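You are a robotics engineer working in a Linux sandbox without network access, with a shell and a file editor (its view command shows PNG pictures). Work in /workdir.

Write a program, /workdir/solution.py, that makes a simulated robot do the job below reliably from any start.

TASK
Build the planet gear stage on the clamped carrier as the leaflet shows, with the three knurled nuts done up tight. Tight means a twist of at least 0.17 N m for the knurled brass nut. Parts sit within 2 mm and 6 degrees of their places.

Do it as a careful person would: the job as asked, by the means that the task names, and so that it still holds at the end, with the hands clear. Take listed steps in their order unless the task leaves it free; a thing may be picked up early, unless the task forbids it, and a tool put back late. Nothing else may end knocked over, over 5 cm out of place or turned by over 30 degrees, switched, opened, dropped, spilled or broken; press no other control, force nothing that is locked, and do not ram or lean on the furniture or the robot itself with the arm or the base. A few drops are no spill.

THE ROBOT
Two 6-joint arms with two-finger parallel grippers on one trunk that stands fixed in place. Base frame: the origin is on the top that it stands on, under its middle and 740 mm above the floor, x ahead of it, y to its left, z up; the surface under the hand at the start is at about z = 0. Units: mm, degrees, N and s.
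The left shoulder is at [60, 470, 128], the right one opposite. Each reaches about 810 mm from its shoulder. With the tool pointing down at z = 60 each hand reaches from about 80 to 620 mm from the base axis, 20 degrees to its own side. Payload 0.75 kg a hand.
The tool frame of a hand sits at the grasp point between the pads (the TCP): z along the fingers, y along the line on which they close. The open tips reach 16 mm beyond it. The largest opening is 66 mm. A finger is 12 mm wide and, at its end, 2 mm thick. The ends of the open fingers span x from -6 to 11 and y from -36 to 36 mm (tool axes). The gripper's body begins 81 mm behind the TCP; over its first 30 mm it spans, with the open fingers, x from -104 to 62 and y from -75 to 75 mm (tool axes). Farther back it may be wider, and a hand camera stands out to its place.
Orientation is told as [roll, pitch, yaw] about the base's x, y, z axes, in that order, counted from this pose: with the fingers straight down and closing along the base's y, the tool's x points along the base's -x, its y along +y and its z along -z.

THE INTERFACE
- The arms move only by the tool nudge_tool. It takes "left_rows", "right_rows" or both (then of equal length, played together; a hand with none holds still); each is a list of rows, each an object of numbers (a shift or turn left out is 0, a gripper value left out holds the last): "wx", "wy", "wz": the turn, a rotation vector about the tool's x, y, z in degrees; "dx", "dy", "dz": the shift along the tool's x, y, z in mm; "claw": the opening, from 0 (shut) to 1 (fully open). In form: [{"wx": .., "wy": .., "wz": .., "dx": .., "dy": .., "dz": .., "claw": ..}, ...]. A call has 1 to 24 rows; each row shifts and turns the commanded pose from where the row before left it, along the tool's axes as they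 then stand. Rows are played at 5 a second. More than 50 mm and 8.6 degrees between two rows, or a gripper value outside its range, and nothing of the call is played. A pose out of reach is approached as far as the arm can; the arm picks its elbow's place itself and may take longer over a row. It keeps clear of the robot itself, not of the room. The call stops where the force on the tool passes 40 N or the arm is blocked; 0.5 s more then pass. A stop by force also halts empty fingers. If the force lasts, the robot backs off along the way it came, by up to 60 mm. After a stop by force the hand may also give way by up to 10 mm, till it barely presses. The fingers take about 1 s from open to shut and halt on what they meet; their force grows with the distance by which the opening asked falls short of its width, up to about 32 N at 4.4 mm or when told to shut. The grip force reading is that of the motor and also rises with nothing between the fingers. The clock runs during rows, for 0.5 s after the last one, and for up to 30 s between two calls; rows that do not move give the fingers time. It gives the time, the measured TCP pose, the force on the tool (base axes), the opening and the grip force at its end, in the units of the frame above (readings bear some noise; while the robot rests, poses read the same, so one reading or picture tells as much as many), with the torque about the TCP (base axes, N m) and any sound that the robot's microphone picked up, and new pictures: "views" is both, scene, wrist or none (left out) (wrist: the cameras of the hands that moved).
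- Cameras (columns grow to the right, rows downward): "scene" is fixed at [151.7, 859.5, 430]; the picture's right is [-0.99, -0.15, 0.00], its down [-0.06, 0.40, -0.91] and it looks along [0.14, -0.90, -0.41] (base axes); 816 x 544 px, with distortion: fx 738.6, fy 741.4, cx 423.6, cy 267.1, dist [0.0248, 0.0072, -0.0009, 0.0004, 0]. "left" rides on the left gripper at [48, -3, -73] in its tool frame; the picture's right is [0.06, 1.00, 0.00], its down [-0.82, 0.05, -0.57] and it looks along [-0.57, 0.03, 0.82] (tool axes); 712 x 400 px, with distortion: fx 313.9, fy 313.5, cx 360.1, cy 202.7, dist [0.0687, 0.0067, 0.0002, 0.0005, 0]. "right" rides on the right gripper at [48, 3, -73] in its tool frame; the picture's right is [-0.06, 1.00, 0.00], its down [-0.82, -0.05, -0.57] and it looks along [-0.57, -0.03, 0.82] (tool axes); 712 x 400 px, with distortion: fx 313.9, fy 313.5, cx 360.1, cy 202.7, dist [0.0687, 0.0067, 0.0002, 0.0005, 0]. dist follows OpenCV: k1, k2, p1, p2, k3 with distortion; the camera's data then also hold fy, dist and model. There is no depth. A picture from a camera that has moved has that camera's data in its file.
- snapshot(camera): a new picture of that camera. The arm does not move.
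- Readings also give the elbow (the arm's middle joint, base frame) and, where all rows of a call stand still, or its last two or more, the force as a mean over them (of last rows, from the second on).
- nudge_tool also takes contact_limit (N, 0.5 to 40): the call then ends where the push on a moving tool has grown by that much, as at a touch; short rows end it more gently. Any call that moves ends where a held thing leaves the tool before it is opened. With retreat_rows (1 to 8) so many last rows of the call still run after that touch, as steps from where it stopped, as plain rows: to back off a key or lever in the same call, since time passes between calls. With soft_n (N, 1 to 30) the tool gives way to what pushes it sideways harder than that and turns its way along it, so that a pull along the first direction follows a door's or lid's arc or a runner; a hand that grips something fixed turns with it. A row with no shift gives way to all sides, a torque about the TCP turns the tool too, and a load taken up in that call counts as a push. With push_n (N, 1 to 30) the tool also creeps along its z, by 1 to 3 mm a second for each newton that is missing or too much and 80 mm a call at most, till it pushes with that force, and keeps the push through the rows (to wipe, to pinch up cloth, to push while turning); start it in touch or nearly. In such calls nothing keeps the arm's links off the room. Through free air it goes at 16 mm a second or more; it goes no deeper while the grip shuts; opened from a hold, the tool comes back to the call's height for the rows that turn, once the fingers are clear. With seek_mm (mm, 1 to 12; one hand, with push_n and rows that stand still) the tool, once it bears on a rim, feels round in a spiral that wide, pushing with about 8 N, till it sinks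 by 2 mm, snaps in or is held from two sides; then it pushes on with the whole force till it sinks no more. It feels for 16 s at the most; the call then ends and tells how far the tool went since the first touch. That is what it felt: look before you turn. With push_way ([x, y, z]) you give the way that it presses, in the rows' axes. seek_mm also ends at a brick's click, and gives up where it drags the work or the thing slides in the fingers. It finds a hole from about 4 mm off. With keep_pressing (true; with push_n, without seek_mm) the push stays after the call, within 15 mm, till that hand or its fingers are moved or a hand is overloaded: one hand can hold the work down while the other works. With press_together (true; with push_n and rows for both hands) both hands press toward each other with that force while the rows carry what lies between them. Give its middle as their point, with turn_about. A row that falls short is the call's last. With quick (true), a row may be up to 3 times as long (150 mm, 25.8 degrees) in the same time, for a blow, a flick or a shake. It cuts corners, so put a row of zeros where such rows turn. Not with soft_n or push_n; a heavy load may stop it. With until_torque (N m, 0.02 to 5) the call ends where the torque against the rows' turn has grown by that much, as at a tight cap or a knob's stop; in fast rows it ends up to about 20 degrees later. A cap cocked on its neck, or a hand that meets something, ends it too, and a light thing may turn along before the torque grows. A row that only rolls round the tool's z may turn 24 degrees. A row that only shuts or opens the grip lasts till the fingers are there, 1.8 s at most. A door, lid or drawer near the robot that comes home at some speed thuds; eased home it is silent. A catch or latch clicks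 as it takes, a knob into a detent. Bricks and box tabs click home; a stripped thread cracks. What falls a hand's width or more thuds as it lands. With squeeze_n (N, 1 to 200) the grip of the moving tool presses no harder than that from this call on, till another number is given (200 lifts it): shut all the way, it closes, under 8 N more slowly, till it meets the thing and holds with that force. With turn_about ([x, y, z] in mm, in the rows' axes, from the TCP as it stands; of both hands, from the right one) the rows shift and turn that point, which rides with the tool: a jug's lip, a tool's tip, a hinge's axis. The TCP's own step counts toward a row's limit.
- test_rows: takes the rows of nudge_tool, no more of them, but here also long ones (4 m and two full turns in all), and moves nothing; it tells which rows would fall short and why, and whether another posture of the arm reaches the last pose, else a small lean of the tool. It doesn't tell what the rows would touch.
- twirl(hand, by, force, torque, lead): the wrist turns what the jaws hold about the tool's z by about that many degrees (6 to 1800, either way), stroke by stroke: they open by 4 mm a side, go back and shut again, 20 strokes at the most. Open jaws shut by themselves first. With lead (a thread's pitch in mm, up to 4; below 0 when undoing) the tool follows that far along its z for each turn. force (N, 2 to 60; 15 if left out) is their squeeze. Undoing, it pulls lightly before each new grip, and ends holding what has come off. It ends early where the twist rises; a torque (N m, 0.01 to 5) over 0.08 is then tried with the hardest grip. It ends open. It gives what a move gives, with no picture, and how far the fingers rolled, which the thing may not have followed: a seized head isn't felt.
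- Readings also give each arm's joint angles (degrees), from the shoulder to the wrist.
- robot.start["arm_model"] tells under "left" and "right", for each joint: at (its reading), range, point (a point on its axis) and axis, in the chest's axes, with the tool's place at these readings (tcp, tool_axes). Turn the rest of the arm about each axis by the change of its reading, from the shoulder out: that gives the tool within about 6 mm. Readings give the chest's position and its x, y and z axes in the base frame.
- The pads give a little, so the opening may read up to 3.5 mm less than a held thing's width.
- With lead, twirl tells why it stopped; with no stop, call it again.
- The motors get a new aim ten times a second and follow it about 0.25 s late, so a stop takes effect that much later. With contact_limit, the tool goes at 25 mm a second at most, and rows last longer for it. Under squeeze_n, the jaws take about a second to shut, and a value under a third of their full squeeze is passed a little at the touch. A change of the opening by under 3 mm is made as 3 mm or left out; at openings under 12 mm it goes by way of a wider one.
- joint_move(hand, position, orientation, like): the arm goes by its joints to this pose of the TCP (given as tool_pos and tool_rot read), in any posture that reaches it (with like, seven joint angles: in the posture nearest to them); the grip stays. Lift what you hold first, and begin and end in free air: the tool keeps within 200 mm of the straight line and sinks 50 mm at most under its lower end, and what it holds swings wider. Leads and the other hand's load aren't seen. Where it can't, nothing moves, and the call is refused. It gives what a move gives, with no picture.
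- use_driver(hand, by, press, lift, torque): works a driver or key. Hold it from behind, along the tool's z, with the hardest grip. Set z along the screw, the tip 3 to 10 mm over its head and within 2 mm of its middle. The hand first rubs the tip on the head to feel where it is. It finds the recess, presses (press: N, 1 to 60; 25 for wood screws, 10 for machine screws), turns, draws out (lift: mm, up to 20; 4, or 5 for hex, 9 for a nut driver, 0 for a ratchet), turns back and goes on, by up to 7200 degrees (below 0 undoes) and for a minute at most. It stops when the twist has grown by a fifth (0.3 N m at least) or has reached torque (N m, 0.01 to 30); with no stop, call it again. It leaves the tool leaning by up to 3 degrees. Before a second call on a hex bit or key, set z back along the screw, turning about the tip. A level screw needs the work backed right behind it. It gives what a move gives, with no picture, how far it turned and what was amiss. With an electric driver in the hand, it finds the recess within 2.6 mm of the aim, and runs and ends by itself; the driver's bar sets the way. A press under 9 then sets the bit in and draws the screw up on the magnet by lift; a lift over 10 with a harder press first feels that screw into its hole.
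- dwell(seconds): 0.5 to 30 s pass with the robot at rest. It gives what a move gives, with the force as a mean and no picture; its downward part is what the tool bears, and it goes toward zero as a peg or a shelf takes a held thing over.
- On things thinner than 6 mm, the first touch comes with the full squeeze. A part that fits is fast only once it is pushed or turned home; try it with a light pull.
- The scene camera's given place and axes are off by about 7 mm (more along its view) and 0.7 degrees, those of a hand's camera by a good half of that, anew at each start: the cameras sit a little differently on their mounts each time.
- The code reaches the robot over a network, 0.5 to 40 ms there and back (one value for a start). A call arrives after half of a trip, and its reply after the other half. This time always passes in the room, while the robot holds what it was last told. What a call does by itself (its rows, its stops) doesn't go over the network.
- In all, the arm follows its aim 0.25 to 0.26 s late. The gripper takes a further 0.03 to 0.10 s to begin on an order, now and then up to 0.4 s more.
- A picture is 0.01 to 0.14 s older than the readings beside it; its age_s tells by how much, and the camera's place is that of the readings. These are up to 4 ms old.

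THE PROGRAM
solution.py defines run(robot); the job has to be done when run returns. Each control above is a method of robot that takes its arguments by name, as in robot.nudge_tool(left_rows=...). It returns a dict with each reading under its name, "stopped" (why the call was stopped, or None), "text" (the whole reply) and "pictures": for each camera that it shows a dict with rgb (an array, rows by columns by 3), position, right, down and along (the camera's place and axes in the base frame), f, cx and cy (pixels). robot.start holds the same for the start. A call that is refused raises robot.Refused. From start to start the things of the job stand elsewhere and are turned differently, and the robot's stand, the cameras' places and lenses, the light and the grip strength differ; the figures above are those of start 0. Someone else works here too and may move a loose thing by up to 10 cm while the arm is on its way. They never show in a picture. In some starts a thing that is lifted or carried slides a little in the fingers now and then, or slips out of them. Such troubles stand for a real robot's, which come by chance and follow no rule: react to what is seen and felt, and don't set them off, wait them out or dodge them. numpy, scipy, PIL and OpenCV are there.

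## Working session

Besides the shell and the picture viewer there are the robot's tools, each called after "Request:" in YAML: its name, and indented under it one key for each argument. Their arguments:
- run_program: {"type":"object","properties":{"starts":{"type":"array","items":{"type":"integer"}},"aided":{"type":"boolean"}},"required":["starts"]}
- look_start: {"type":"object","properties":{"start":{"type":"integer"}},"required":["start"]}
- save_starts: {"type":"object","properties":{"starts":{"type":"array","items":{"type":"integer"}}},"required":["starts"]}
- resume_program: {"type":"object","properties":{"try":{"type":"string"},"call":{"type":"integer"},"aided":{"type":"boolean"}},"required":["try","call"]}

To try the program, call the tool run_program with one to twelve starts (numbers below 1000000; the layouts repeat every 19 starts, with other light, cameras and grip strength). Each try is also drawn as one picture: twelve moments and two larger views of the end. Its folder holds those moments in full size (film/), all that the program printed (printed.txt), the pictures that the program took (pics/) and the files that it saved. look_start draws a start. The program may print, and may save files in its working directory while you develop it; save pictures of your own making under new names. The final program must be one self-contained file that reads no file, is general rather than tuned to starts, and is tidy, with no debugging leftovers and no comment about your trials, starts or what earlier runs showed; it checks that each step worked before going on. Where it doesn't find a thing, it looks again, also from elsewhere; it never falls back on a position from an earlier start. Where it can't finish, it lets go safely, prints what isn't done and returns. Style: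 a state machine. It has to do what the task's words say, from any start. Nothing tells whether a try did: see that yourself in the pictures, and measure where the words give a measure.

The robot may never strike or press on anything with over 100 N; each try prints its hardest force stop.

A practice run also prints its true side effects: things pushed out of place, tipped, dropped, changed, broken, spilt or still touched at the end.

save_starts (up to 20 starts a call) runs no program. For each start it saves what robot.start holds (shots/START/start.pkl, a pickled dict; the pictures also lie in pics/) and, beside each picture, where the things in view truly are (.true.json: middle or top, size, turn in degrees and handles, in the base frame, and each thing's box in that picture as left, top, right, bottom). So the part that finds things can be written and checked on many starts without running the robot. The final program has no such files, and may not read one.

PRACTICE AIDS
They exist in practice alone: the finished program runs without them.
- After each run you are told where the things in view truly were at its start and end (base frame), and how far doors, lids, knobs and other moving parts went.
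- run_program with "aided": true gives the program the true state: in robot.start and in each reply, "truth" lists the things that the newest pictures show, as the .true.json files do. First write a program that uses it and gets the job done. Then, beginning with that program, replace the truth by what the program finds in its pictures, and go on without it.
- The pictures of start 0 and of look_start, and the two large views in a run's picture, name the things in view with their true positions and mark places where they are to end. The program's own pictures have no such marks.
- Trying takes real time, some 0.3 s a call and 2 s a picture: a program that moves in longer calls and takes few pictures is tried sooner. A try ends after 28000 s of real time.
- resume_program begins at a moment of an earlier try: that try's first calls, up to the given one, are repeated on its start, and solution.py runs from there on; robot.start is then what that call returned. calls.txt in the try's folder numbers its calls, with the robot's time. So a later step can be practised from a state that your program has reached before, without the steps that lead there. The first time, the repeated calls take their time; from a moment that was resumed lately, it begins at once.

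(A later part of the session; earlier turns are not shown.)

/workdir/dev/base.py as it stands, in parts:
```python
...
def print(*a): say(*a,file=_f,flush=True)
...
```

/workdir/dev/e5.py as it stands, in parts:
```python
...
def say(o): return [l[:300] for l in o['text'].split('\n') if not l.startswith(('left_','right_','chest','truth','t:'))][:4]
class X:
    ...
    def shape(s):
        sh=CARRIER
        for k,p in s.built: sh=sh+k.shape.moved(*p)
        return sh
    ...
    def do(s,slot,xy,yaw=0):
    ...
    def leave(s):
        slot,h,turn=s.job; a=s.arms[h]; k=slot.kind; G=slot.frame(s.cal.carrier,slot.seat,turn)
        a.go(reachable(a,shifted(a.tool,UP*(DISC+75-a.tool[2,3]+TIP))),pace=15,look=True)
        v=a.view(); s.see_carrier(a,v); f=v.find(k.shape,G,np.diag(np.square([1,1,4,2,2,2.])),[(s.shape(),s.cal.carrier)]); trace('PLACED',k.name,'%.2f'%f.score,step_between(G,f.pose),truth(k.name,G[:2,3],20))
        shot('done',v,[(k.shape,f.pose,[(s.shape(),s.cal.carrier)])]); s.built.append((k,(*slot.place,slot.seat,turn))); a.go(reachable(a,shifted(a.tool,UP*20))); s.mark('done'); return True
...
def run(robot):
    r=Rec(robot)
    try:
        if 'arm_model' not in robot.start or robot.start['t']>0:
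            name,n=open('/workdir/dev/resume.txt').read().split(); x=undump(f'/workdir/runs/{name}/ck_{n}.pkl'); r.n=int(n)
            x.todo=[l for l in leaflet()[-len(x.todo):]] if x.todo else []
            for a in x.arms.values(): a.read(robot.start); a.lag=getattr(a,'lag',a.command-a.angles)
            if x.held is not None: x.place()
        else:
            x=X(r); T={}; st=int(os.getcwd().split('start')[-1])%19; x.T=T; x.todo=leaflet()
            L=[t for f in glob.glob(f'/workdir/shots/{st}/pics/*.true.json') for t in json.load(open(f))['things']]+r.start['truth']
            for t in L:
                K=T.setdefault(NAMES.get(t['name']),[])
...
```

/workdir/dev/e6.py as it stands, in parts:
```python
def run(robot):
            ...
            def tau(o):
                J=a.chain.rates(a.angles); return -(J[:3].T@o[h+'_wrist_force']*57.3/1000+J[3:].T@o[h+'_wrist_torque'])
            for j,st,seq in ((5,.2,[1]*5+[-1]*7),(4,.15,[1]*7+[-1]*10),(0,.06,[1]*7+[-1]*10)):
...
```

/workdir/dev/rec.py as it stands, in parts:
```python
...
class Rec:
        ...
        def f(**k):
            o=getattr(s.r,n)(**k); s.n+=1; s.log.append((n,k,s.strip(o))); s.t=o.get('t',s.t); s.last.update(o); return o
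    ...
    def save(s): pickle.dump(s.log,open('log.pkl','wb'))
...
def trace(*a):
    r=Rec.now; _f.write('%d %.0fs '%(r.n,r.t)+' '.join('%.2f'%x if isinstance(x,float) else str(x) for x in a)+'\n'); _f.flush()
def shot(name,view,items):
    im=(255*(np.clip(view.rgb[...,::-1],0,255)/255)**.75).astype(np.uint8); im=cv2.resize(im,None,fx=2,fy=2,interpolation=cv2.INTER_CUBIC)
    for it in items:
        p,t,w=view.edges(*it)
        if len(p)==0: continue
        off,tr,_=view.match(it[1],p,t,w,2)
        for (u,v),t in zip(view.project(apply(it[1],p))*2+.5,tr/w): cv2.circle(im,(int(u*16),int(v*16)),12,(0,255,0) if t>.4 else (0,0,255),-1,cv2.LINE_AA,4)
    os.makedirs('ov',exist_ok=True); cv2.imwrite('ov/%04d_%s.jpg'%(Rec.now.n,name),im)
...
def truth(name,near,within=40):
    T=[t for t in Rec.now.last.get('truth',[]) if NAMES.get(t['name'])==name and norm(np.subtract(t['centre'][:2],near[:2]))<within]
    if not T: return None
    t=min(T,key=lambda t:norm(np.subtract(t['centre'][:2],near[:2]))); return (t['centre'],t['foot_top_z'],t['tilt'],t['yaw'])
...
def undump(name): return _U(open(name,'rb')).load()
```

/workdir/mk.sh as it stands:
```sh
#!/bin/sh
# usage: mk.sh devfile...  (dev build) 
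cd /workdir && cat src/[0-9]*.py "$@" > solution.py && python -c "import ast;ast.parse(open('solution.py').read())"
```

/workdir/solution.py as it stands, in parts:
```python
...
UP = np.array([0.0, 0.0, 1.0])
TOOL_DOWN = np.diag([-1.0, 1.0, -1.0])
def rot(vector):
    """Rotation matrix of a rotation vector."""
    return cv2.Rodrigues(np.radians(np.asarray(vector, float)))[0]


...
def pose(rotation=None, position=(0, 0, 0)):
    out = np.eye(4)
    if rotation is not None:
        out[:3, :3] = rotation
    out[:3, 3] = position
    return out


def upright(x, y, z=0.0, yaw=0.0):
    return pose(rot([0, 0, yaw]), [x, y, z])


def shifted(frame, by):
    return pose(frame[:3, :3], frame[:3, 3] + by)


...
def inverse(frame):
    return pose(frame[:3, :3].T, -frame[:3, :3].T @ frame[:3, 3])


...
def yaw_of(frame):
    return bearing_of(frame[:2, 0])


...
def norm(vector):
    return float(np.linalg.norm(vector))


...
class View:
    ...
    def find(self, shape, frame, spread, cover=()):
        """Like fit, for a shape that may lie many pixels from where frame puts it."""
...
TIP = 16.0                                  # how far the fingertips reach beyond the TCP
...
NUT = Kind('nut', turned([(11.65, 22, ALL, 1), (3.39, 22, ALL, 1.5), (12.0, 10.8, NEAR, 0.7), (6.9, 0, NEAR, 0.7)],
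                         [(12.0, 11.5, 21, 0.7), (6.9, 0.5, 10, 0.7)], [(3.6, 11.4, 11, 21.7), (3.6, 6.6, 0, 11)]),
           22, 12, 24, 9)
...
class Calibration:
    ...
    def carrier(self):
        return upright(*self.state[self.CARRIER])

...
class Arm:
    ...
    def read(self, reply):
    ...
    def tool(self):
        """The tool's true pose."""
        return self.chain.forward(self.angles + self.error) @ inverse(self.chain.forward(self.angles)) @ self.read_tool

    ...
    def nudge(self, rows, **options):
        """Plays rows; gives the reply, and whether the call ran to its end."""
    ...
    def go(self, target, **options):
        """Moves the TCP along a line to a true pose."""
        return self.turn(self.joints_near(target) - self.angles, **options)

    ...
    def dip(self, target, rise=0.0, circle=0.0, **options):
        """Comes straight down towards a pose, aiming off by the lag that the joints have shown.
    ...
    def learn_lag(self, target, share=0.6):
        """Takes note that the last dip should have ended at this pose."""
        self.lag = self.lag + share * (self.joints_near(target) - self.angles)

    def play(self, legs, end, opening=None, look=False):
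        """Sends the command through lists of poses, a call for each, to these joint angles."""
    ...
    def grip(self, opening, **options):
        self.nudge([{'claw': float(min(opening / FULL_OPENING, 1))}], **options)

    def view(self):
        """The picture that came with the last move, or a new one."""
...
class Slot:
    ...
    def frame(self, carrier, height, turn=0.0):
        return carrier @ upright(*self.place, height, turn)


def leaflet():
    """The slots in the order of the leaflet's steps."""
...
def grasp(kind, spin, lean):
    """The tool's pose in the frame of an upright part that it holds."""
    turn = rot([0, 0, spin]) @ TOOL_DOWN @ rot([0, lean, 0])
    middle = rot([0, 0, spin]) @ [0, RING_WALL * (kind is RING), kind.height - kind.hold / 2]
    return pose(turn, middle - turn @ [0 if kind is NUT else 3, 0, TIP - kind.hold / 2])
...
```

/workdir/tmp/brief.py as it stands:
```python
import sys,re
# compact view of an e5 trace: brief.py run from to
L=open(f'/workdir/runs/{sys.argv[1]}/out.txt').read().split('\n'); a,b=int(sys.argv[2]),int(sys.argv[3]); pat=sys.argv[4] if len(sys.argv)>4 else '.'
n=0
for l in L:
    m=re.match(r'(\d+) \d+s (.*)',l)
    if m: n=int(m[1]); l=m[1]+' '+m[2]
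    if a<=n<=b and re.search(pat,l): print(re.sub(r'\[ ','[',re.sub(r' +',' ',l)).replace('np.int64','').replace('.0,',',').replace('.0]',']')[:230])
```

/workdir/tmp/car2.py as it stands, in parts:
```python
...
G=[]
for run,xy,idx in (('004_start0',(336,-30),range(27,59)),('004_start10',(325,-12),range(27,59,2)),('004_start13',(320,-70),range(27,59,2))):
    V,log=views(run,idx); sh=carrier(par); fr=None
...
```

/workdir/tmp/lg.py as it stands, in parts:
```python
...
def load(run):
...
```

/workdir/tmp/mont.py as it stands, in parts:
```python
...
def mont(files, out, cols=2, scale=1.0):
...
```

```bash
cd /workdir
cat > dev/e7.py <<'E'
def roll(a,angle,step=24,look=False,**o):
    n=int(abs(angle)//step)+1; sp=np.minimum(np.minimum(np.arange(1,n+2),np.arange(n+1,0,-1)),2.); rows=[{'wz':float(angle*v/sp.sum())} for v in sp]
    a.command=a.command+(0,0,0,0,0,angle); return a.nudge(rows+[{}]*look,**o,**({'views':'wrist'} if look else {}))
def nut(s):
    slot,h,turn=s.job; a=s.arms[h]; G=slot.frame(s.cal.carrier,slot.seat,turn); a.dip(slot.frame(s.cal.carrier,(a.tool@s.held)[2,3]-s.cal.table-2,turn)@inverse(s.held))
    def st(tag,o=None): np.set_printoptions(precision=2); trace(tag,'q6 %.1f'%a.angles[5],'tool',a.tool[:3,3]-G[:3,3],'ax',a.tool[:2,2]*57,'F',a.force,'T',s.r.last[h+'_wrist_torque'],a.opening,say(o) if o else ''); np.set_printoptions(precision=1)
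    s.held=None; height=60.
    for i in range(10):
        o,whole=roll(a,165-a.angles[5],until_torque=.12); st('FWD',o)
        if not whole:
            for j in range(14):
                o,w=a.nudge([{'wz':3.}]+[{}]*2); st('  step',o)
                if abs(s.r.last[h+'_wrist_torque'][2])>.3+.3*s.nuts or a.angles[5]>170: break
            o,w=a.nudge([{}]*2,views='wrist'); trace(truth('nut',G[:2,3],15))
            if abs(s.r.last[h+'_wrist_torque'][2])>.25: a.grip(34); break
        a.grip(34); st('OPEN'); o,w=roll(a,-165-a.angles[5],look=True); st('BACK',o)
        v=a.view(); N=slot.frame(s.cal.carrier,height); f=v.find(NUT.shape,N,np.diag(np.square([1,1,2,1,1,.1])),[(s.shape(),s.cal.carrier)]); height=f.pose[2,3]-s.cal.table
        trace('  nut %.2f'%f.score,f.pose[:3,3]-G[:3,3],'in tool',(inverse(a.tool)@f.pose@upright(0,0,22))[:3,3],truth('nut',G[:2,3],15)); shot('nut',v,[(NUT.shape,f.pose)])
        want=pose(rot([0,0,yaw_of(a.tool@TOOL_DOWN4)]),f.pose[:3,3])@grasp(NUT,0,0)
        for j in range(3):
            e=a.tool[:3,3]-want[:3,3]
            if norm(e[:2])<1.8 and -1.5<e[2]<2.5: break
            if j: a.learn_lag(want)
            a.dip(want,rise=12); st('  redip')
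        a.grip(0); st('SHUT')
    s.nuts+=1
    return s.leave()
TOOL_DOWN4=pose(TOOL_DOWN)
X.nut=nut
def press(s,a):
    P=pose(a.tool[:3,:3],s.cal.carrier[:3,3]+UP*(67+TIP)); P=P@pose(None,[-3,0,0]); a.go(shifted(P,UP*25),opening=17,pace=15)
    a.dip(shifted(P,UP*6),rise=12); a.learn_lag(shifted(P,UP*6))
    for d in (0,5,10,15,20,28):
        a.dip(shifted(P,-UP*d),look=True); trace('PRESS',d,a.tool[:3,3]-P[:3,3],a.force,truth('bearing',P[:2,3]))
    a.go(shifted(P,UP*50),pace=15,look=True); trace(truth('bearing',P[:2,3]))
def run(robot):
    r=Rec(robot)
    try:
        name,n=open('/workdir/dev/resume.txt').read().split(); x=undump(f'/workdir/runs/{name}/ck_{n}.pkl'); r.n=int(n); x.nuts=0
        for a in x.arms.values(): a.read(robot.start)
        press(x,x.arms['right'])
        for slot,xy in zip(leaflet()[-2:],x.T['nut'][::-1] if 0 else sorted(x.T['nut'],key=lambda t:t[0][0])): x.do(slot,*xy)
    except Exception:
        import traceback; trace(traceback.format_exc())
    finally:
        r.save(); print(time.time()-r.t0)
E
echo 010_start23 278 > dev/resume.txt; ./mk.sh dev/rec.py dev/e5.py dev/e7.py; sed -n 276,280p runs/010_start23/calls.txt | cut -c1-150; python - <<'E'
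import sys; sys.path.insert(0,'/workdir')
import solution as S
x=S.undump('/workdir/runs/010_start23/ck_278.pkl'); print(x.T['nut'], x.arms['right'].chain.low, x.arms['right'].chain.high)
E
```

```text
276 584.1 s nudge_tool
277 585.9 s nudge_tool
278 587.3 s nudge_tool
279 592.9 s nudge_tool
280 594.8 s nudge_tool
[([233.0, -288.0], 126.0), ([494.0, -41.0], -103.0), ([338.0, -308.0], 20.0)] [-169.  -98.   20. -169.  -99. -169.] [ 76.  64. 172. 169. 120. 169.]
```

Request:
resume_program:
  try: "010_start23"
  call: 278
  aided: true

```text
start 23: the program ran to its end; ended at 877 s after 139 calls; force stops 1, the hardest at 43 N; side effects: none; picture: runs/011_start23/film.png
truly, at the start (base frame, mm): planet pin middle [199.0, 372.0, 20.0], turned -86.0 degrees; flanged bronze bush middle [460.0, 276.0, 10.0], turned -70.0 degrees; planet gear middle [316.0, 136.0, 8.0], turned -87.0 degrees; planet pin middle [420.0, 7.0, 20.0], turned 86.0 degrees; flanged bronze bush middle [309.0, 196.0, 10.0], turned -126.0 degrees; planet gear middle [477.0, 59.0, 8.0], turned -76.0 degrees; planet pin middle [525.0, 171.0, 20.0], turned -136.0 degrees; flanged bronze bush middle [339.0, 255.0, 10.0], turned -24.0 degrees; planet gear middle [252.0, 330.0, 8.0], turned 16.0 degrees; toothed ring gear middle [283.0, -202.0, 9.0], turned -91.0 degrees; sun gear shaft middle [421.0, -162.0, 27.0], turned 124.0 degrees; carrier top plate middle [223.0, -435.0, 9.0], turned 96.0 degrees; sun shaft bearing middle [568.0, -326.0, 4.0], turned 23.0 degrees; knurled brass nut middle [494.0, -41.0, 11.0], turned -103.0 degrees; knurled brass nut middle [338.0, -308.0, 11.0], turned 20.0 degrees; leaflet middle [636.0, -68.0, 133.0], turned -92.0 degrees
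truly, at the end (base frame, mm): planet pin middle [321.0, -2.0, 32.0], turned -125.0 degrees; planet gear middle [321.0, -48.0, 34.0], turned -172.0 degrees; planet pin middle [362.0, -25.0, 32.0], turned 147.0 degrees; flanged bronze bush middle [362.0, -25.0, 34.0], turned 74.0 degrees; planet gear middle [362.0, -25.0, 34.0], turned 173.0 degrees; planet pin middle [321.0, -48.0, 32.0], turned 123.0 degrees; flanged bronze bush middle [321.0, -48.0, 34.0], turned -55.0 degrees; planet gear middle [321.0, -2.0, 34.0], turned 79.0 degrees; toothed ring gear middle [336.0, -26.0, 33.0], turned 179.0 degrees; sun gear shaft middle [335.0, -25.0, 41.0], turned -92.0 degrees; carrier top plate middle [335.0, -25.0, 53.0], turned 150.0 degrees; sun shaft bearing middle [335.0, -25.0, 58.0], turned 92.0 degrees; knurled brass nut middle [306.0, -25.0, 63.0], turned -134.0 degrees; knurled brass nut middle [494.0, -41.0, 11.0], turned -103.0 degrees; knurled brass nut middle [349.0, -50.0, 63.0], turned -27.0 degrees; leaflet middle [648.0, -63.0, 133.0], turned -90.0 degrees
465.9757432937622
```

```bash
cd /workdir; python tmp/brief.py 011_start23 278 500 'PRESS|FWD|step|nut |redip|PLACED|^2[89]. \(|^[0-9]+ \(' | cut -c1-200 | head -90
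```

```text
281 PRESS 0 [-1.1 1.4 5.8] [1.2 1. 4.6] ([335, -25, 63], [59, 68], 1, 93.0)
282 PRESS 5 [-1. 1.5 0.9] [0.6 3. 4.5] ([335, -25, 63], [59, 68], 1, 93.0)
283 PRESS 10 [-0.7 1.7 -3.1] [1.3 3.1 4.4] ([335, -25, 61], [57, 65], 0, 93.0)
284 PRESS 15 [-0.8 1.9 -6.1] [4.2 7.2 13.2] ([335, -25, 58], [54, 62], 0, 92.0)
285 PRESS 20 [-0.8 1.9 -6. ] [-2.7 -3.7 12.2] ([335, -25, 58], [54, 62], 0, 92.0)
286 PRESS 28 [-0.7 2.1 -6. ] [0. 0.8 23.7] ([335, -25, 58], [54, 62], 0, 92.0)
287 ([335, -25, 58], [54, 62], 0, 92.0)
287 PLAN nut 0.20 right ((-240), (280), 0, 6.798220558888893, 12.377196500650772)
297 CHECKPOINT nut 297
299 FWD q6 164.8 tool [0.42 -0.58 33.3 ] ax [-0.67 -1.29] F [-5.9 -8.4 5.4] T [0.24, -0.09, 0.05] 22.00 ["right joints allow a turn about the tool's z of: [10, -340]"]
301 nut 0.69 [0.4 0.5 4.8] in tool [0.3 -0.8 1.8] ([306, -25, 69], [58, 80], 0, 105.0)
302 redip q6 -164.6 tool [2.55 -0.1 34.55] ax [-0.04 -0.01] F [1.3 0.9 3.2] T [-0.26, 0.03, -0.04] 33.80 
303 redip q6 -164.9 tool [0.85 -0.42 33.26] ax [-0.11 0.06] F [1.2 2.1 4.8] T [-0.18, 0.18, 0.01] 33.80 
305 FWD q6 164.9 tool [0.43 -0.22 31.07] ax [0.08 0.06] F [-2.3 -5.3 0.1] T [0.25, -0.2, 0.02] 22.00 ["right joints allow a turn about the tool's z of: [10, -340]"]
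307 nut 0.67 [0.3 0.7 3.9] in tool [2.7 -0.8 1.9] ([306, -25, 68], [57, 79], 0, 135.0)
308 redip q6 -164.7 tool [1.24 0.1 33.27] ax [-0.18 -0.01] F [1.9 1.7 4.5] T [-0.21, 0.2, -0.01] 34.20 
310 FWD q6 164.3 tool [0.55 0.17 30.94] ax [0.07 -0.02] F [2.1 2.4 1.7] T [-0.11, 0.03, 0.01] 22.40 ["right joints allow a turn about the tool's z of: [10, -340]"]
312 nut 0.67 [0.4 0.5 2.8] in tool [1.9 -0.2 4.1] ([306, -25, 67], [56, 78], 0, 166.0)
313 redip q6 -164.2 tool [1.05 -0.64 30.28] ax [-0.12 -0.09] F [1.7 1. 4.6] T [-0.29, 0.03, -0.02] 33.40 
314 redip q6 -164.3 tool [-1.16 -0.23 32.29] ax [-0.04 0.12] F [1.6 3.4 3.3] T [-0.18, 0.2, -0.04] 33.40 
316 FWD q6 164.4 tool [0.11 -1.31 30.25] ax [-0.22 -0.36] F [3.2 5.8 6.9] T [0.05, -0.08, 0.06] 22.00 ["right joints allow a turn about the tool's z of: [10, -340]"]
318 nut 0.67 [0.3 0.4 1.8] in tool [0.8 1. 5.5] ([306, -25, 66], [55, 77], 0, -162.0)
319 redip q6 -164.7 tool [-0.95 1.09 31.26] ax [-0.25 -0.22] F [2.3 3.1 3.4] T [-0.18, 0.18, -0.03] 34.20 
321 FWD q6 164.3 tool [0.43 -0.32 29.16] ax [-0.19 -0.27] F [4.5 8.6 7.4] T [-0.08, 0.19, 0.02] 22.00 ["right joints allow a turn about the tool's z of: [10, -340]"]
323 nut 0.67 [0.4 0.5 1.2] in tool [1.1 0.3 4. ] ([306, -25, 65], [54, 76], 0, -132.0)
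324 redip q6 -164.4 tool [-0.66 0.48 31.17] ax [-0.19 -0.16] F [-0.5 0.6 3.4] T [-0.19, 0.18, 0.01] 34.20 
326 FWD q6 164.5 tool [0.44 -0.13 29.84] ax [0.02 -0.22] F [2.2 3.5 8. ] T [-0.05, 0.15, 0.03] 22.40 ["right joints allow a turn about the tool's z of: [10, -340]"]
328 nut 0.68 [0.3 0.5 0.1] in tool [1.3 0.2 5.4] ([306, -25, 64], [53, 75], 0, -100.0)
329 redip q6 -164.7 tool [-0.56 -0.34 30.58] ax [0.11 0.13] F [1.6 1.4 4.7] T [-0.21, 0.2, -0.04] 34.60 
331 FWD q6 164.5 tool [0.14 -0.75 29.24] ax [0.02 -0.22] F [-2.6 -7.8 3. ] T [0.11, -0.31, 0.08] 22.00 ["right joints allow a turn about the tool's z of: [10, -340]"]
333 nut 0.67 [0.3 0.5 -1. ] in tool [1.7 0.4 5.9] ([306, -25, 63], [52, 74], 0, -69.0)
335 FWD q6 -104.5 tool [-2.56 1.34 26.78] ax [-0.07 -0.12] F [2.3 4.9 5.3] T [0.24, -0.06, -0.14] 22.00 ["right joints allow a turn about the tool's z of: [280, -70]", 'stopped in row 4 (right hand): 
336 step q6 -103.0 tool [-2.58 1.46 26.78] ax [-0.08 -0.06] F [0.8 2.3 0.2] T [-0.17, 0.19, 0.13] 22.00 ["right joints allow a turn about the tool's z of: [270, -70]"]
337 step q6 -100.4 tool [-2.56 1.54 26.78] ax [-0.12 -0.02] F [0.4 0.1 -0.1] T [-0.03, 0.15, 0.16] 22.00 ["right joints allow a turn about the tool's z of: [270, -70]"]
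338 step q6 -97.5 tool [-2.67 1.76 26.79] ax [-0.05 -0.01] F [3.4 4.7 -0.5] T [-0.38, 0.24, 0.13] 22.00 ["right joints allow a turn about the tool's z of: [270, -70]"]
339 step q6 -94.6 tool [-2.95 2.04 26.77] ax [0.01 -0.02] F [0.3 0.6 -0.4] T [-0.09, 0.11, 0.13] 22.00 ["right joints allow a turn about the tool's z of: [260, -80]"]
340 step q6 -92.0 tool [-3.15 2.34 26.78] ax [-0.01 0.01] F [-0.2 1.5 0.6] T [-0.13, 0.13, 0.23] 22.00 ["right joints allow a turn about the tool's z of: [260, -80]"]
341 step q6 -88.9 tool [-3.15 2.53 26.79] ax [0.11 0.07] F [2.6 5.5 0. ] T [-0.27, 0.23, 0.22] 22.00 ["right joints allow a turn about the tool's z of: [260, -80]"]
342 step q6 -86.2 tool [-3.14 2.84 26.67] ax [0.1 0.09] F [3.1 5.4 -0.5] T [-0.26, 0.24, 0.25] 22.00 ["right joints allow a turn about the tool's z of: [260, -90]"]
343 step q6 -83.5 tool [-3.35 3.15 26.67] ax [0.07 0.24] F [-2.5 -3.8 -2.3] T [0.04, -0.08, 0.33] 22.40 ["right joints allow a turn about the tool's z of: [250, -90]"]
344 ([306, -25, 63], [52, 74], 0, -134.0)
346 PLACED nut 0.72 [-0.3 0.5 -1.3 0.4 0.5 0. ] ([306, -25, 63], [52, 74], 0, -134.0)
347 PLAN nut 0.21 right ((70), (10), 0, 6.798220558888893, 12.377196500650772)
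360 CHECKPOINT nut 360
362 FWD q6 164.6 tool [-0.52 -0.24 34.66] ax [0.05 1.19] F [0. -1.4 3.2] T [-0.08, -0.27, 0.04] 22.40 ["right joints allow a turn about the tool's z of: [10, -340]", 'stops so far: 1, the hardest at 4
364 nut 0.63 [-0.2 0.9 4.6] in tool [3.3 -0.4 4.7] ([350, -50, 69], [58, 80], 0, -157.0)
365 redip q6 -164.0 tool [-0.58 0.19 35.12] ax [0.05 0.02] F [1.3 1.9 4.8] T [-0.2, 0.15, 0] 34.60 
367 FWD q6 164.4 tool [-0.59 0.28 33.42] ax [0.05 0.04] F [2.7 2.3 6.3] T [-0.05, 0.18, 0] 22.00 ["right joints allow a turn about the tool's z of: [10, -340]", 'stops so far: 1, the hardest at 43 N']
369 nut 0.60 [-0.6 0.7 3.4] in tool [1.6 -0.6 5.1] ([349, -50, 68], [57, 79], 0, -125.0)
370 redip q6 -164.3 tool [-0.7 -0.13 33. ] ax [-0.04 -0.18] F [1.5 1.8 4.9] T [-0.22, 0.15, -0.02] 33.80 
372 FWD q6 164.5 tool [-0.49 0.27 31.32] ax [0.02 -0.06] F [-3.7 -5.4 -0.3] T [0.29, -0.07, 0.03] 22.00 ["right joints allow a turn about the tool's z of: [10, -340]", 'stops so far: 1, the hardest at
374 nut 0.64 [-0.5 0.8 2.6] in tool [2.8 0.1 4. ] ([349, -50, 67], [56, 78], 0, -94.0)
375 redip q6 -164.1 tool [-0.71 -1.16 30.41] ax [0.03 -0.26] F [1.8 3.3 3.5] T [-0.18, 0.12, 0.01] 34.20 
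376 redip q6 -164.4 tool [-1.19 1.87 32.2 ] ax [0.13 -0.05] F [2.2 1. 4.3] T [-0.19, 0.18, 0.02] 34.20 
378 FWD q6 164.6 tool [0.02 1.47 30.43] ax [-0.01 0.16] F [3.8 3.6 3.7] T [-0.1, 0.34, -0.02] 22.40 ["right joints allow a turn about the tool's z of: [10, -340]", 'stops so far: 1, the hardest at 43 
380 nut 0.64 [-0.4 0.7 1.7] in tool [0.5 1.4 6.1] ([349, -50, 66], [55, 77], 0, -63.0)
382 FWD q6 164.8 tool [-0.61 0.74 28.62] ax [0.08 -0.19] F [3.6 3.2 4.7] T [-0.22, 0.29, 0] 22.00 ["right joints allow a turn about the tool's z of: [10, -340]", 'stops so far: 1, the hardest at 43 N'
384 nut 0.64 [-0.3 0.9 0.7] in tool [0.6 1.4 5.1] ([349, -50, 65], [54, 76], 0, -31.0)
385 redip q6 -165.2 tool [-0.67 2.14 31.31] ax [-0.07 -0.09] F [1.3 0.1 4. ] T [-0.22, 0.17, 0] 34.20 
387 FWD q6 164.2 tool [0.14 1.64 29.53] ax [0.13 0.23] F [5.3 6.3 6.8] T [-0.16, 0.25, 0.02] 22.00 ["right joints allow a turn about the tool's z of: [10, -340]", 'stops so far: 1, the hardest at 43 N
389 nut 0.63 [-0.7 0.7 -0.1] in tool [0.9 0.5 5.5] ([349, -50, 64], [53, 75], 0, -1.0)
390 redip q6 -164.0 tool [-1.79 1.74 30.35] ax [0.06 0.16] F [2.2 1.5 4.7] T [-0.27, 0.17, -0.02] 33.80 
392 FWD q6 164.5 tool [-0.6 0.52 28.33] ax [0.15 -0. ] F [-1.1 -1.7 3.2] T [0.13, 0.06, 0.06] 22.40 ["right joints allow a turn about the tool's z of: [10, -340]", 'stops so far: 1, the hardest at 43 
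394 nut 0.65 [-0.5 0.5 -1.1] in tool [1.7 1.5 4.2] ([349, -50, 63], [52, 74], 0, 31.0)
395 redip q6 -164.9 tool [-3.73 0.71 27.1 ] ax [-0.17 -0.44] F [-2.6 -3.6 1.7] T [-0.18, 0.13, 0] 34.20 
396 redip q6 -165.2 tool [0.93 -0.69 30.74] ax [0.17 0.24] F [2.1 1.5 3.9] T [-0.21, 0.16, -0.01] 34.20 
397 redip q6 -165.3 tool [0.74 0.61 28.76] ax [0.05 0.4 ] F [1.1 2. 4. ] T [-0.24, 0.02, 0.02] 34.20 
399 FWD q6 -108.3 tool [13.91 -3.69 29.37] ax [1.24 0.89] F [10.3 10.4 -0.7] T [0.1, 0.13, -0.03] 4.20 ["right joints allow a turn about the tool's z of: [280, -60]", 'stops so far: 1, the hardest at 
400 step q6 -105.7 tool [14.1 -5.58 29.71] ax [1. 0.54] F [3.4 -1.3 -1.6] T [0.26, -0.1, -0.04] 0.00 ["right joints allow a turn about the tool's z of: [280, -70]", 'stops so far: 1, the hardest at 43
401 step q6 -103.1 tool [13.99 -5.77 29.7 ] ax [0.98 0.54] F [5.5 2.6 -0.5] T [0, -0.15, 0.02] 0.00 ["right joints allow a turn about the tool's z of: [270, -70]", 'stops so far: 1, the hardest at 43 
402 step q6 -100.0 tool [13.89 -6.07 29.79] ax [0.91 0.43] F [1.8 -2.7 -1.2] T [0.18, -0.27, 0.07] 0.00 ["right joints allow a turn about the tool's z of: [270, -70]", 'stops so far: 1, the hardest at
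403 step q6 -97.1 tool [13.58 -6.06 29.6 ] ax [0.89 0.43] F [4.7 0. 1.6] T [0.07, -0.24, 0.04] 0.00 ["right joints allow a turn about the tool's z of: [270, -70]", 'stops so far: 1, the hardest at 43 
404 step q6 -94.2 tool [13.48 -6.28 29.72] ax [0.83 0.33] F [4.1 -1.5 -0.4] T [0.11, -0.23, 0.02] 0.00 ["right joints allow a turn about the tool's z of: [260, -80]", 'stops so far: 1, the hardest at 
405 step q6 -90.9 tool [13.37 -6.47 29.62] ax [0.8 0.31] F [8.8 7.8 5.3] T [-0.11, 0.23, -0.02] 0.00 ["right joints allow a turn about the tool's z of: [260, -80]", 'stops so far: 1, the hardest at 43
406 step q6 -88.3 tool [13.27 -6.67 29.52] ax [0.8 0.31] F [5.5 3.1 3.2] T [-0.07, 0.18, 0] 0.00 ["right joints allow a turn about the tool's z of: [260, -80]", 'stops so far: 1, the hardest at 43 N']
407 step q6 -84.9 tool [13.26 -6.98 29.51] ax [0.85 0.21] F [9.7 6.2 2.9] T [-0.09, 0.22, -0.04] 0.00 ["right joints allow a turn about the tool's z of: [260, -90]", 'stops so far: 1, the hardest at 4
408 step q6 -82.1 tool [13.26 -7.17 29.5 ] ax [0.84 0.2 ] F [1.6 -4. -1.4] T [0.28, -0.06, 0.01] 0.00 ["right joints allow a turn about the tool's z of: [250, -90]", 'stops so far: 1, the hardest at 4
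409 step q6 -79.0 tool [13.65 -7.26 29.8 ] ax [0.76 0.1 ] F [7.1 1.4 0.9] T [0.06, 0.08, -0.04] 0.00 ["right joints allow a turn about the tool's z of: [250, -90]", 'stops so far: 1, the hardest at 43
410 step q6 -76.1 tool [13.64 -7.56 29.79] ax [0.81 -0. ] F [2.5 -3.5 -0.3] T [0.24, -0.08, 0] 0.00 ["right joints allow a turn about the tool's z of: [250, -100]", 'stops so far: 1, the hardest at 43
411 step q6 -73.1 tool [13.54 -7.77 29.69] ax [0.82 0.1 ] F [10.1 8.3 6.7] T [-0.28, 0.09, 0.05] 0.00 ["right joints allow a turn about the tool's z of: [240, -100]", 'stops so far: 1, the hardest at 
412 step q6 -70.5 tool [13.34 -7.96 29.49] ax [0.83 0.07] F [8.7 6.2 4.8] T [-0.29, 0.08, 0.03] 0.00 ["right joints allow a turn about the tool's z of: [240, -100]", 'stops so far: 1, the hardest at 4
413 step q6 -67.2 tool [13.03 -8.26 29.69] ax [0.73 -0.02] F [5. 0.2 2.7] T [-0.17, -0.02, 0.07] 0.00 ["right joints allow a turn about the tool's z of: [240, -100]", 'stops so far: 1, the hardest at 
414 ([349, -50, 63], [52, 74], 0, -27.0)
416 nut 0.64 [-0.4 0.7 -1.5] in tool [-0.5 -2.1 8.8] ([349, -50, 63], [52, 74], 0, -27.0)
 a.dip(want,rise=12); st(' redip')
Refused: row 2 steps farther than a row can; nothing moved
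```

```bash
cd /workdir
cat dev/e2.py | head -45; cat tmp/lg.py tmp/lib.py tmp/mont.py tmp/data.py; python - <<'E'
import pickle
L=pickle.load(open('/workdir/runs/011_start23/log.pkl','rb'))
for i,(n,k,o) in enumerate(L):
    if o.get('stopped'): print(i+278,o['stopped'][:200])
E
```

```text
def run(robot):
    r=Rec(robot); t0=time.time()
    try:
        L=Arm(r,'left'); Rr=Arm(r,'right'); pts=[]
        def blue(o):
            for c,pic in o['pictures'].items():
                I=np.log(cv2.blur(pic['rgb'],(5,5)).astype(float)[::3,::3]+4); a=I[...,0]-I[...,1]; b=I[...,2]-I[...,1]
                g=(a<-.2)&(b<-.05); a-=np.median(a[g]); b-=np.median(b[g])
                m=(b>.2)&(b-a>.38)&(I[...,1]>3.6)
                v,u=np.nonzero(m)
                if len(u):
                    P=backproj(pic,np.c_[u,v]*3,8); P=P[(P[:,0]>130)&(P[:,0]<520)&(abs(P[:,1])<200)]; pts.append(P)
        Rr.jm(*Rr.polar(0,300,200)); L.jm(*L.polar(0,300,200))
        if abs(r.start['left_tool_pos'][0]-277.2)<2:
          for z in (60,130,200):
            for rr in (140,200,300,400,480):
              res=[]
              for az in (70,80,90,100,110):
                p,R=L.polar(az,rr,z); t=L.cR.T@(p-L.cp); w=vr(L.cR.T@R)
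                o=r.test_rows(left_rows=[dict(zip('dx dy dz wx wy wz'.split(),map(float,np.r_[t,w])))]); res.append(o['text'][:150])
              print(z,rr,res,o['wall'])
        for i,(az,rr,roll) in enumerate([(-10,330,0),(-10,200,0),(35,200,0),(65,230,0),(65,330,60),(60,380,0),(35,380,0),(10,400,0)]):
            o=both(r,L,Rr,L.polar(az,rr,200,roll*-1,8),Rr.polar(az,rr,200,roll,8),claw=1 if i==0 else None,views='wrist'); blue(o)
        P=np.vstack(pts); P=np.unique(np.round(P/5),axis=0)*5; c=np.median(P,axis=0)
        for i in range(5):
            Q=P[np.linalg.norm(P-c,axis=1)<130]; c=(np.percentile(Q,3,axis=0)+np.percentile(Q,97,axis=0))/2
        print('carrier',c)
        both(r,L,Rr,L.polar(10,230,120),Rr.polar(10,230,120))
        for cl in (0.7,.4,.15,1):
            r.nudge_tool(left_rows=[{'claw':cl}],right_rows=[{'claw':cl}],views='wrist')
        for A in (L,Rr):
            d=c[:2]-A.sh[:2]; az=-A.sg*np.degrees(np.arctan2(d[1],d[0])); rr=np.linalg.norm(d)
            A.jm(*A.polar(az,rr-170,190,0,0)); r.snapshot(camera=A.h)
            for (da,dr,z,roll,pitch,side) in [(0,-60,140,0,-5,0),(0,-15,105,0,0,0),(1,-5,100,0,-15,0),(-1,-15,105,60,0,0),(0,-5,105,120,0,0),(0,-15,105,60,0,12),(0,-15,110,-60,0,-12),(1,-10,105,-120,0,0),(-1,-15,105,-60,0,0),(-1,-15,103,0,0,0),(-1,-15,125,0,0,0),(-1,-15,103,0,0,0),(-1.5,-15,103,0,0,0),(-1,-15,103,0,0,0),(0,-100,130,0,-10,0)]:
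                if abs(roll)>0:
                    if A.jm(*A.polar(az+da,rr+dr,z,roll,pitch,side)): r.snapshot(camera=A.h)
                else: A.go(*A.polar(az+da,rr+dr,z,roll,pitch,side),views='wrist')
            A.jm(*A.polar(10,300,200))
    finally:
        r.save(); print(time.time()-t0)
import pickle,cv2,numpy as np
def load(run):
    log=pickle.load(open(f'/workdir/runs/{run}/log.pkl','rb')); out=[]; last=dict(log[0][2])
    for i,(n,k,o) in enumerate(log):
        last.update({a:b for a,b in o.items() if a!='pictures'})
        for c,p in o.get('pictures',{}).items():
            p=dict(p)
            if p['rgb'].ndim<3: p['rgb']=cv2.imdecode(p['rgb'],1)
            p['cam']=c; p['i']=i; p['read']=dict(last); out.append(p)
    return log,out
import glob,sys
for _f in sorted(glob.glob('/workdir/src/[0-9]*.py')): exec(compile(open(_f).read(),_f,'exec'))
from lg import load
from mont import mont
np.set_printoptions(precision=2,suppress=True,linewidth=200)
def overlay(view,items,box=None,zoom=3,gam=.8):
    """items: (shape,frame,cover)"""
    pts=[]
    for it in items:
        p,t,w=view.edges(*it)
        if len(p)==0: pts.append((np.zeros((0,2)),[])); continue
        off,tr,_=view.match(it[1],p,t,w,1.5); pts.append((view.project(apply(it[1],p)),tr/w))
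    if box is None:
        a=np.vstack([p for p,_ in pts]); box=np.r_[a.min(0)-8,a.max(0)+8]
    u0,v0,u1,v1=box
    if zoom>20: zoom=zoom/max(u1-u0,v1-v0)
    M=np.array([[zoom,0,-u0*zoom],[0,zoom,-v0*zoom]],float)
    im=cv2.warpAffine(view.rgb[...,::-1].copy(),M,(int((u1-u0)*zoom),int((v1-v0)*zoom)),flags=cv2.INTER_CUBIC)
    im=(255*(np.clip(im,0,255)/255)**gam).astype(np.uint8)
    for p,tr in pts:
        for (u,v),t in zip(p,tr): cv2.circle(im,(int((u-u0)*zoom*16),int((v-v0)*zoom*16)),14,(0,255,0) if t>.4 else (0,0,255),-1,cv2.LINE_AA,4)
    return im
import sys, cv2, numpy as np
def mont(files, out, cols=2, scale=1.0):
    ims=[cv2.imread(f) if isinstance(f,str) else f for f in files]
    ims=[cv2.resize(i,None,fx=scale,fy=scale,interpolation=cv2.INTER_AREA if scale<1 else cv2.INTER_CUBIC) if scale!=1 else i for i in ims]
    h=max(i.shape[0] for i in ims); w=max(i.shape[1] for i in ims)
    rows=(len(ims)+cols-1)//cols
    M=np.zeros((rows*h,cols*w,3),np.uint8)
    for k,i in enumerate(ims):
        M[k//cols*h:k//cols*h+i.shape[0], k%cols*w:k%cols*w+i.shape[1]]=i
    cv2.imwrite(out,M)
if __name__=='__main__':
    mont(sys.argv[4:], sys.argv[1], int(sys.argv[2]), float(sys.argv[3]))
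from bundle import *
import pickle,os
def views(run,idx=None):
    """views with true mounts (camera = read tool @ mount), fingers masked"""
    log,P=load(run); st=log[0][2]; M={}; G={}
    for h in ('left','right'):
        v=View(st['pictures'][h]); t=toolpose(st,h); G[h]=inverse(t)@v.camera; M[h],sc=camera_mount(v,t,st[h+'_opening'])
    out=[]
    for i,p in enumerate(P):
        h=p['cam']
        if h=='scene' or (idx is not None and i not in idx): continue
        v=View(p); v.tool=toolpose(p['read'],h); v.mount=M[h]; v.camera=v.tool@M[h]; v.h=h; v.k=i; v.q=np.array(p['read'][h+'_joint angles'])[[0,1,3,4,5,6]]; v.i=p['i']; v.read=p['read']
        blank_fingers(v,v.tool,p['read'][h+'_opening']); out.append(v)
    return out,log
335 stopped in row 4 (right hand): the torque grew by the amount asked; the commanded pose is now the measured one
349 stopped in row 8 (right hand): the force on the tool passed its limit at 43 N (the readings are from after the stop); the commanded pose is now the measured one
399 stopped in row 5 (right hand): the torque grew by the amount asked; the commanded pose is now the measured one
```

```bash
cd /workdir/tmp; rm -f a.png; python - <<'E'
from lib import *
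log,P=load('004_start10')
ims=[]
for i in range(3,19):
    p=P[i]; im=p['rgb'][...,::-1].copy(); h=p['cam']
    cv2.putText(im,'%s %s'%(h,np.round(p['read'][h+'_tool_pos'])),(5,25),0,.9,(0,0,255),2); ims.append(im)
mont(ims[0::2]+ims[1::2],'a.png',4,.5)
E
python brief.py 011_start23 347 352; python - <<'E'
import pickle
L=pickle.load(open('/workdir/runs/011_start23/log.pkl','rb'))
for i in (69,70,71,72):
    n,k,o=L[i]; print(i+278,o['right_tool_pos'],o['right_joint angles'],o['right_wrist_force'],[[round(v) for v in r.values()] for r in k['right_rows']])
E
```

```text
347 CHECKPOINT done 347
347 PLAN nut 0.21 right ((70), (10), 0, 6.798220558888893, 12.377196500650772)
348 part 0.86 [339.1 -307.7 -1.1] tilt 0.1 est [339.1 -307.7 -1.1]
349 part 0.00 [339.1 -307.7 -1.1] tilt 0.0 est [339.1 -307.7 -1.1]
350 part 0.53 [342.6 -302. -1.6] tilt 1.5 est [342.7 -302.5 -1.4]
350 grasp err [-8.5 -10.4 -3.2]
351 grasp err [3. 4.1 0.9]
352 grasp err [4.9 4.1 3.5]
347 [303.8, -26.9, 134.1] [62.0, 32.4, 0.0, 60.6, -2.1, 88.4, -81.4] [0.4, 0.5, -5.4] [[0, 0, -10, 0, 0, 0], [0, 0, -10, 0, 0, 0]]
348 [226.3, -299.8, 135.3] [46.8, -21.0, 0.0, 129.3, -1.4, 70.2, 17.8] [6.2, 6.1, 0.4] [[4, 7, 4, 0, 0, 3, 1], [5, 12, 0, 0, 0, 5], [9, 17, 1, 0, 0, 8], [11, 15, 1, 0, 0, 8], [13, 14, 1, 0, 0, 8], [15, 12, 1, 0, 0, 8], [16, 10, 1, 0, 0, 8], [17, 8, 1, 0, 0, 8], [18, 5, 1, 0, 0, 8], [19, 3, 1, 0, 0, 8], [19, 0, 1, 0, 0, 8], [19, -2, 1, 0, 0, 8], [18, -5, 1, 0, 0, 8], [18, -7, 1, 0, 0, 8], [17, -9, 1, 0, 0, 8], [10, -8, 0, 0, 0, 5], [5, -4, 0, 0, 0, 3], []]
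349 [299.0, -392.4, 17.2] [16.8, -3.3, 0.0, 138.8, 2.2, 44.9, 5.4] [-2.6, -1.4, 3.6] [[-4, -9, 12, 0, 1, 1, 1], [-2, -16, 17, 0, 0, 3], [-5, -24, 26, 0, 0, 4], [-6, -24, 25, 0, 0, 4], [-8, -24, 25, 0, 0, 4], [-7, -15, 17, 0, 0, 3], [-4, -8, 8, 0, 0, 1], []]
350 [334.7, -311.1, 27.0] [30.9, 6.0, 0.0, 124.1, -1.8, 50.7, 21.8] [-7.3, -5.3, -1.2] [[-20, 21, -4, 1, 0, 0], [-16, 21, -3, 1, 0, 0], [-11, 18, -3, 1, 0, 0], [-8, 15, -2, 1, 0, 0], []]
```

View /workdir/tmp/a.png

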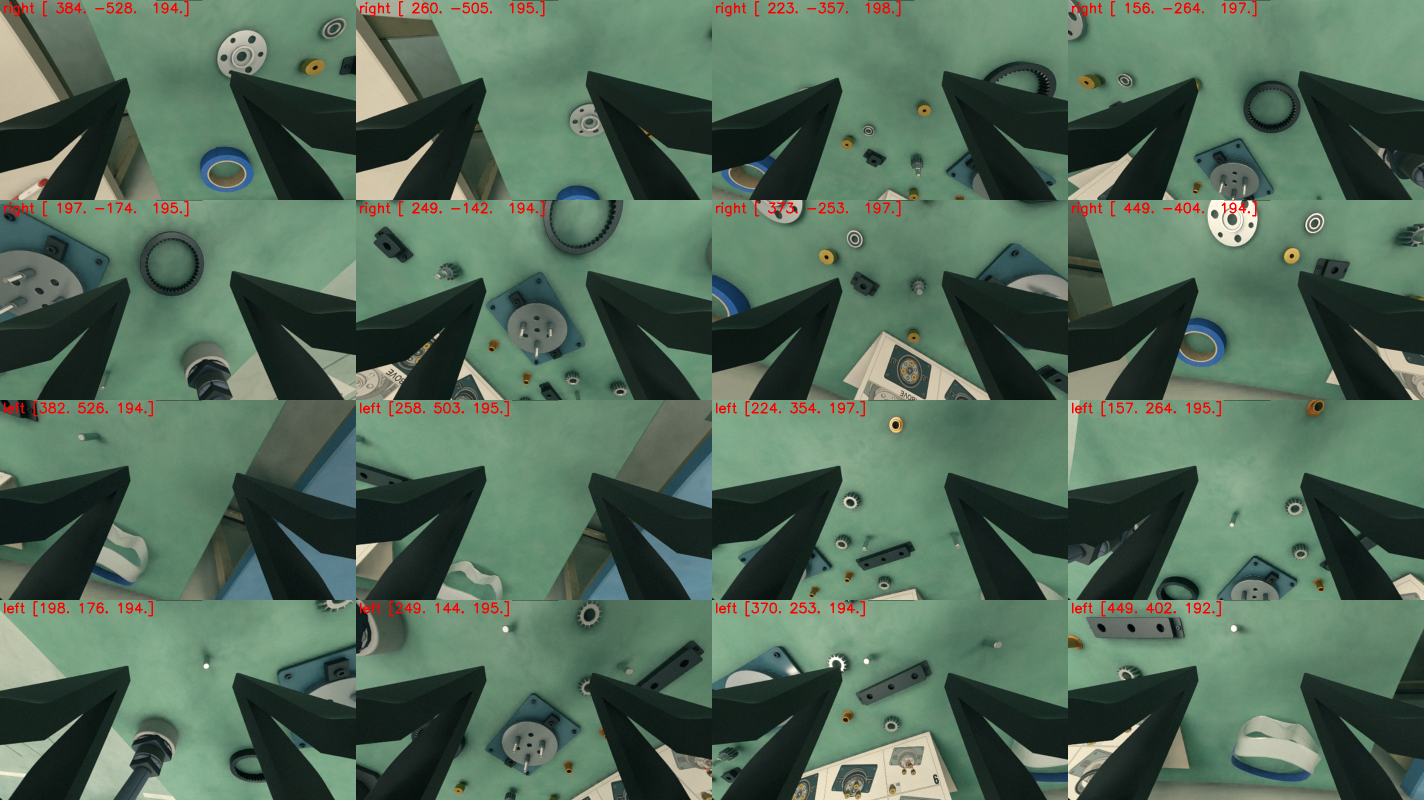

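```bash
cd /workdir; head -c 2500 runs/004_start0/printed.txt; echo; python - <<'E'
import json,glob,numpy as np,pickle
N={'planet pin':'pin','flanged bronze bush':'bush','planet gear':'planet','toothed ring gear':'ring','sun gear shaft':'sun','carrier top plate':'plate','sun shaft bearing':'bearing','knurled brass nut':'nut'}
for st in range(19):
    L=[t for f in glob.glob(f'/workdir/shots/{st}/pics/*.true.json') for t in json.load(open(f))['things']]
    K={(N.get(t['name'],t['name']),*t['centre'][:2]) for t in L}
    out=[]
    for n,x,y in K:
        if n=='leaflet': out.append('L(%d,%d)'%(x,y)); continue
        sy=470*np.sign(y); r=np.hypot(x-60,y-sy); az=np.degrees(np.arctan2(-(y-sy)*np.sign(y),x-60))
        if r>585 or az>75 or r<170 or az<-60: out.append('%s(%d,%d r%d a%d)'%(n,x,y,r,az))
    print(st,len(K)-1,' '.join(out))
s=pickle.load(open('/workdir/shots/0/start.pkl','rb')); print(s['arm_model']['left']['range'])
E
```

```text
0 15 plate(494,61 r596 a43)
1 15 ring(21,-291 r183 a102) pin(113,78 r395 a82) sun(57,-175 r295 a90) planet(79,223 r247 a85) bush(99,135 r337 a83) planet(42,287 r183 a95) pin(62,55 r415 a89)
2 15 pin(165,-21 r461 a76) bush(-41,176 r310 a108) ring(78,-265 r205 a84) planet(46,140 r330 a92) bush(97,5 r466 a85)
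3 15 bush(147,100 r380 a76) ring(89,-236 r235 a82) bush(92,138 r333 a84) bush(526,-8 r656 a44)
4 15 nut(494,-41 r610 a44) pin(420,7 r586 a52) plate(223,-434 r166 a12)
5 15 nut(119,-197 r279 a77) L(589,54) nut(71,-312 r158 a86) nut(141,-129 r350 a76)
6 15 bush(169,32 r451 a76) ring(127,-115 r361 a79) pin(438,-16 r590 a50)
7 14 pin(522,-23 r642 a44) L(649,48) nut(448,-20 r594 a49) ring(130,-127 r350 a78)
8 15 bush(217,415 r166 a19)
9 15 nut(103,-186 r287 a81)
10 15 L(631,16) bush(448,-28 r588 a48)
11 15 nut(547,-75 r627 a39) nut(154,-11 r468 a78) L(702,81) bush(565,37 r665 a40)
12 15 pin(88,198 r273 a84) bush(137,50 r427 a79) ring(37,-276 r195 a96)
13 15 bush(451,-29 r589 a48) planet(474,39 r597 a46) L(662,-111)
14 15 planet(142,145 r335 a75)
15 15 ring(81,-176 r294 a85) planet(159,-5 r475 a77) L(608,119) pin(65,274 r196 a88) nut(62,-333 r137 a89)
16 15 planet(537,77 r618 a39) planet(146,108 r372 a76) bush(102,236 r237 a79)
17 14 ring(137,-111 r367 a77) L(579,54) planet(210,454 r150 a6)
18 15 pin(141,1 r475 a80) planet(168,-44 r439 a75) nut(667,-350 r618 a11)
[[-175.0, 175.0], [-104.0, 70.0], [0.0, 0.0], [2.0, 178.0], [-175.0, 175.0], [-105.0, 126.0], [-175.0, 175.0]]
```

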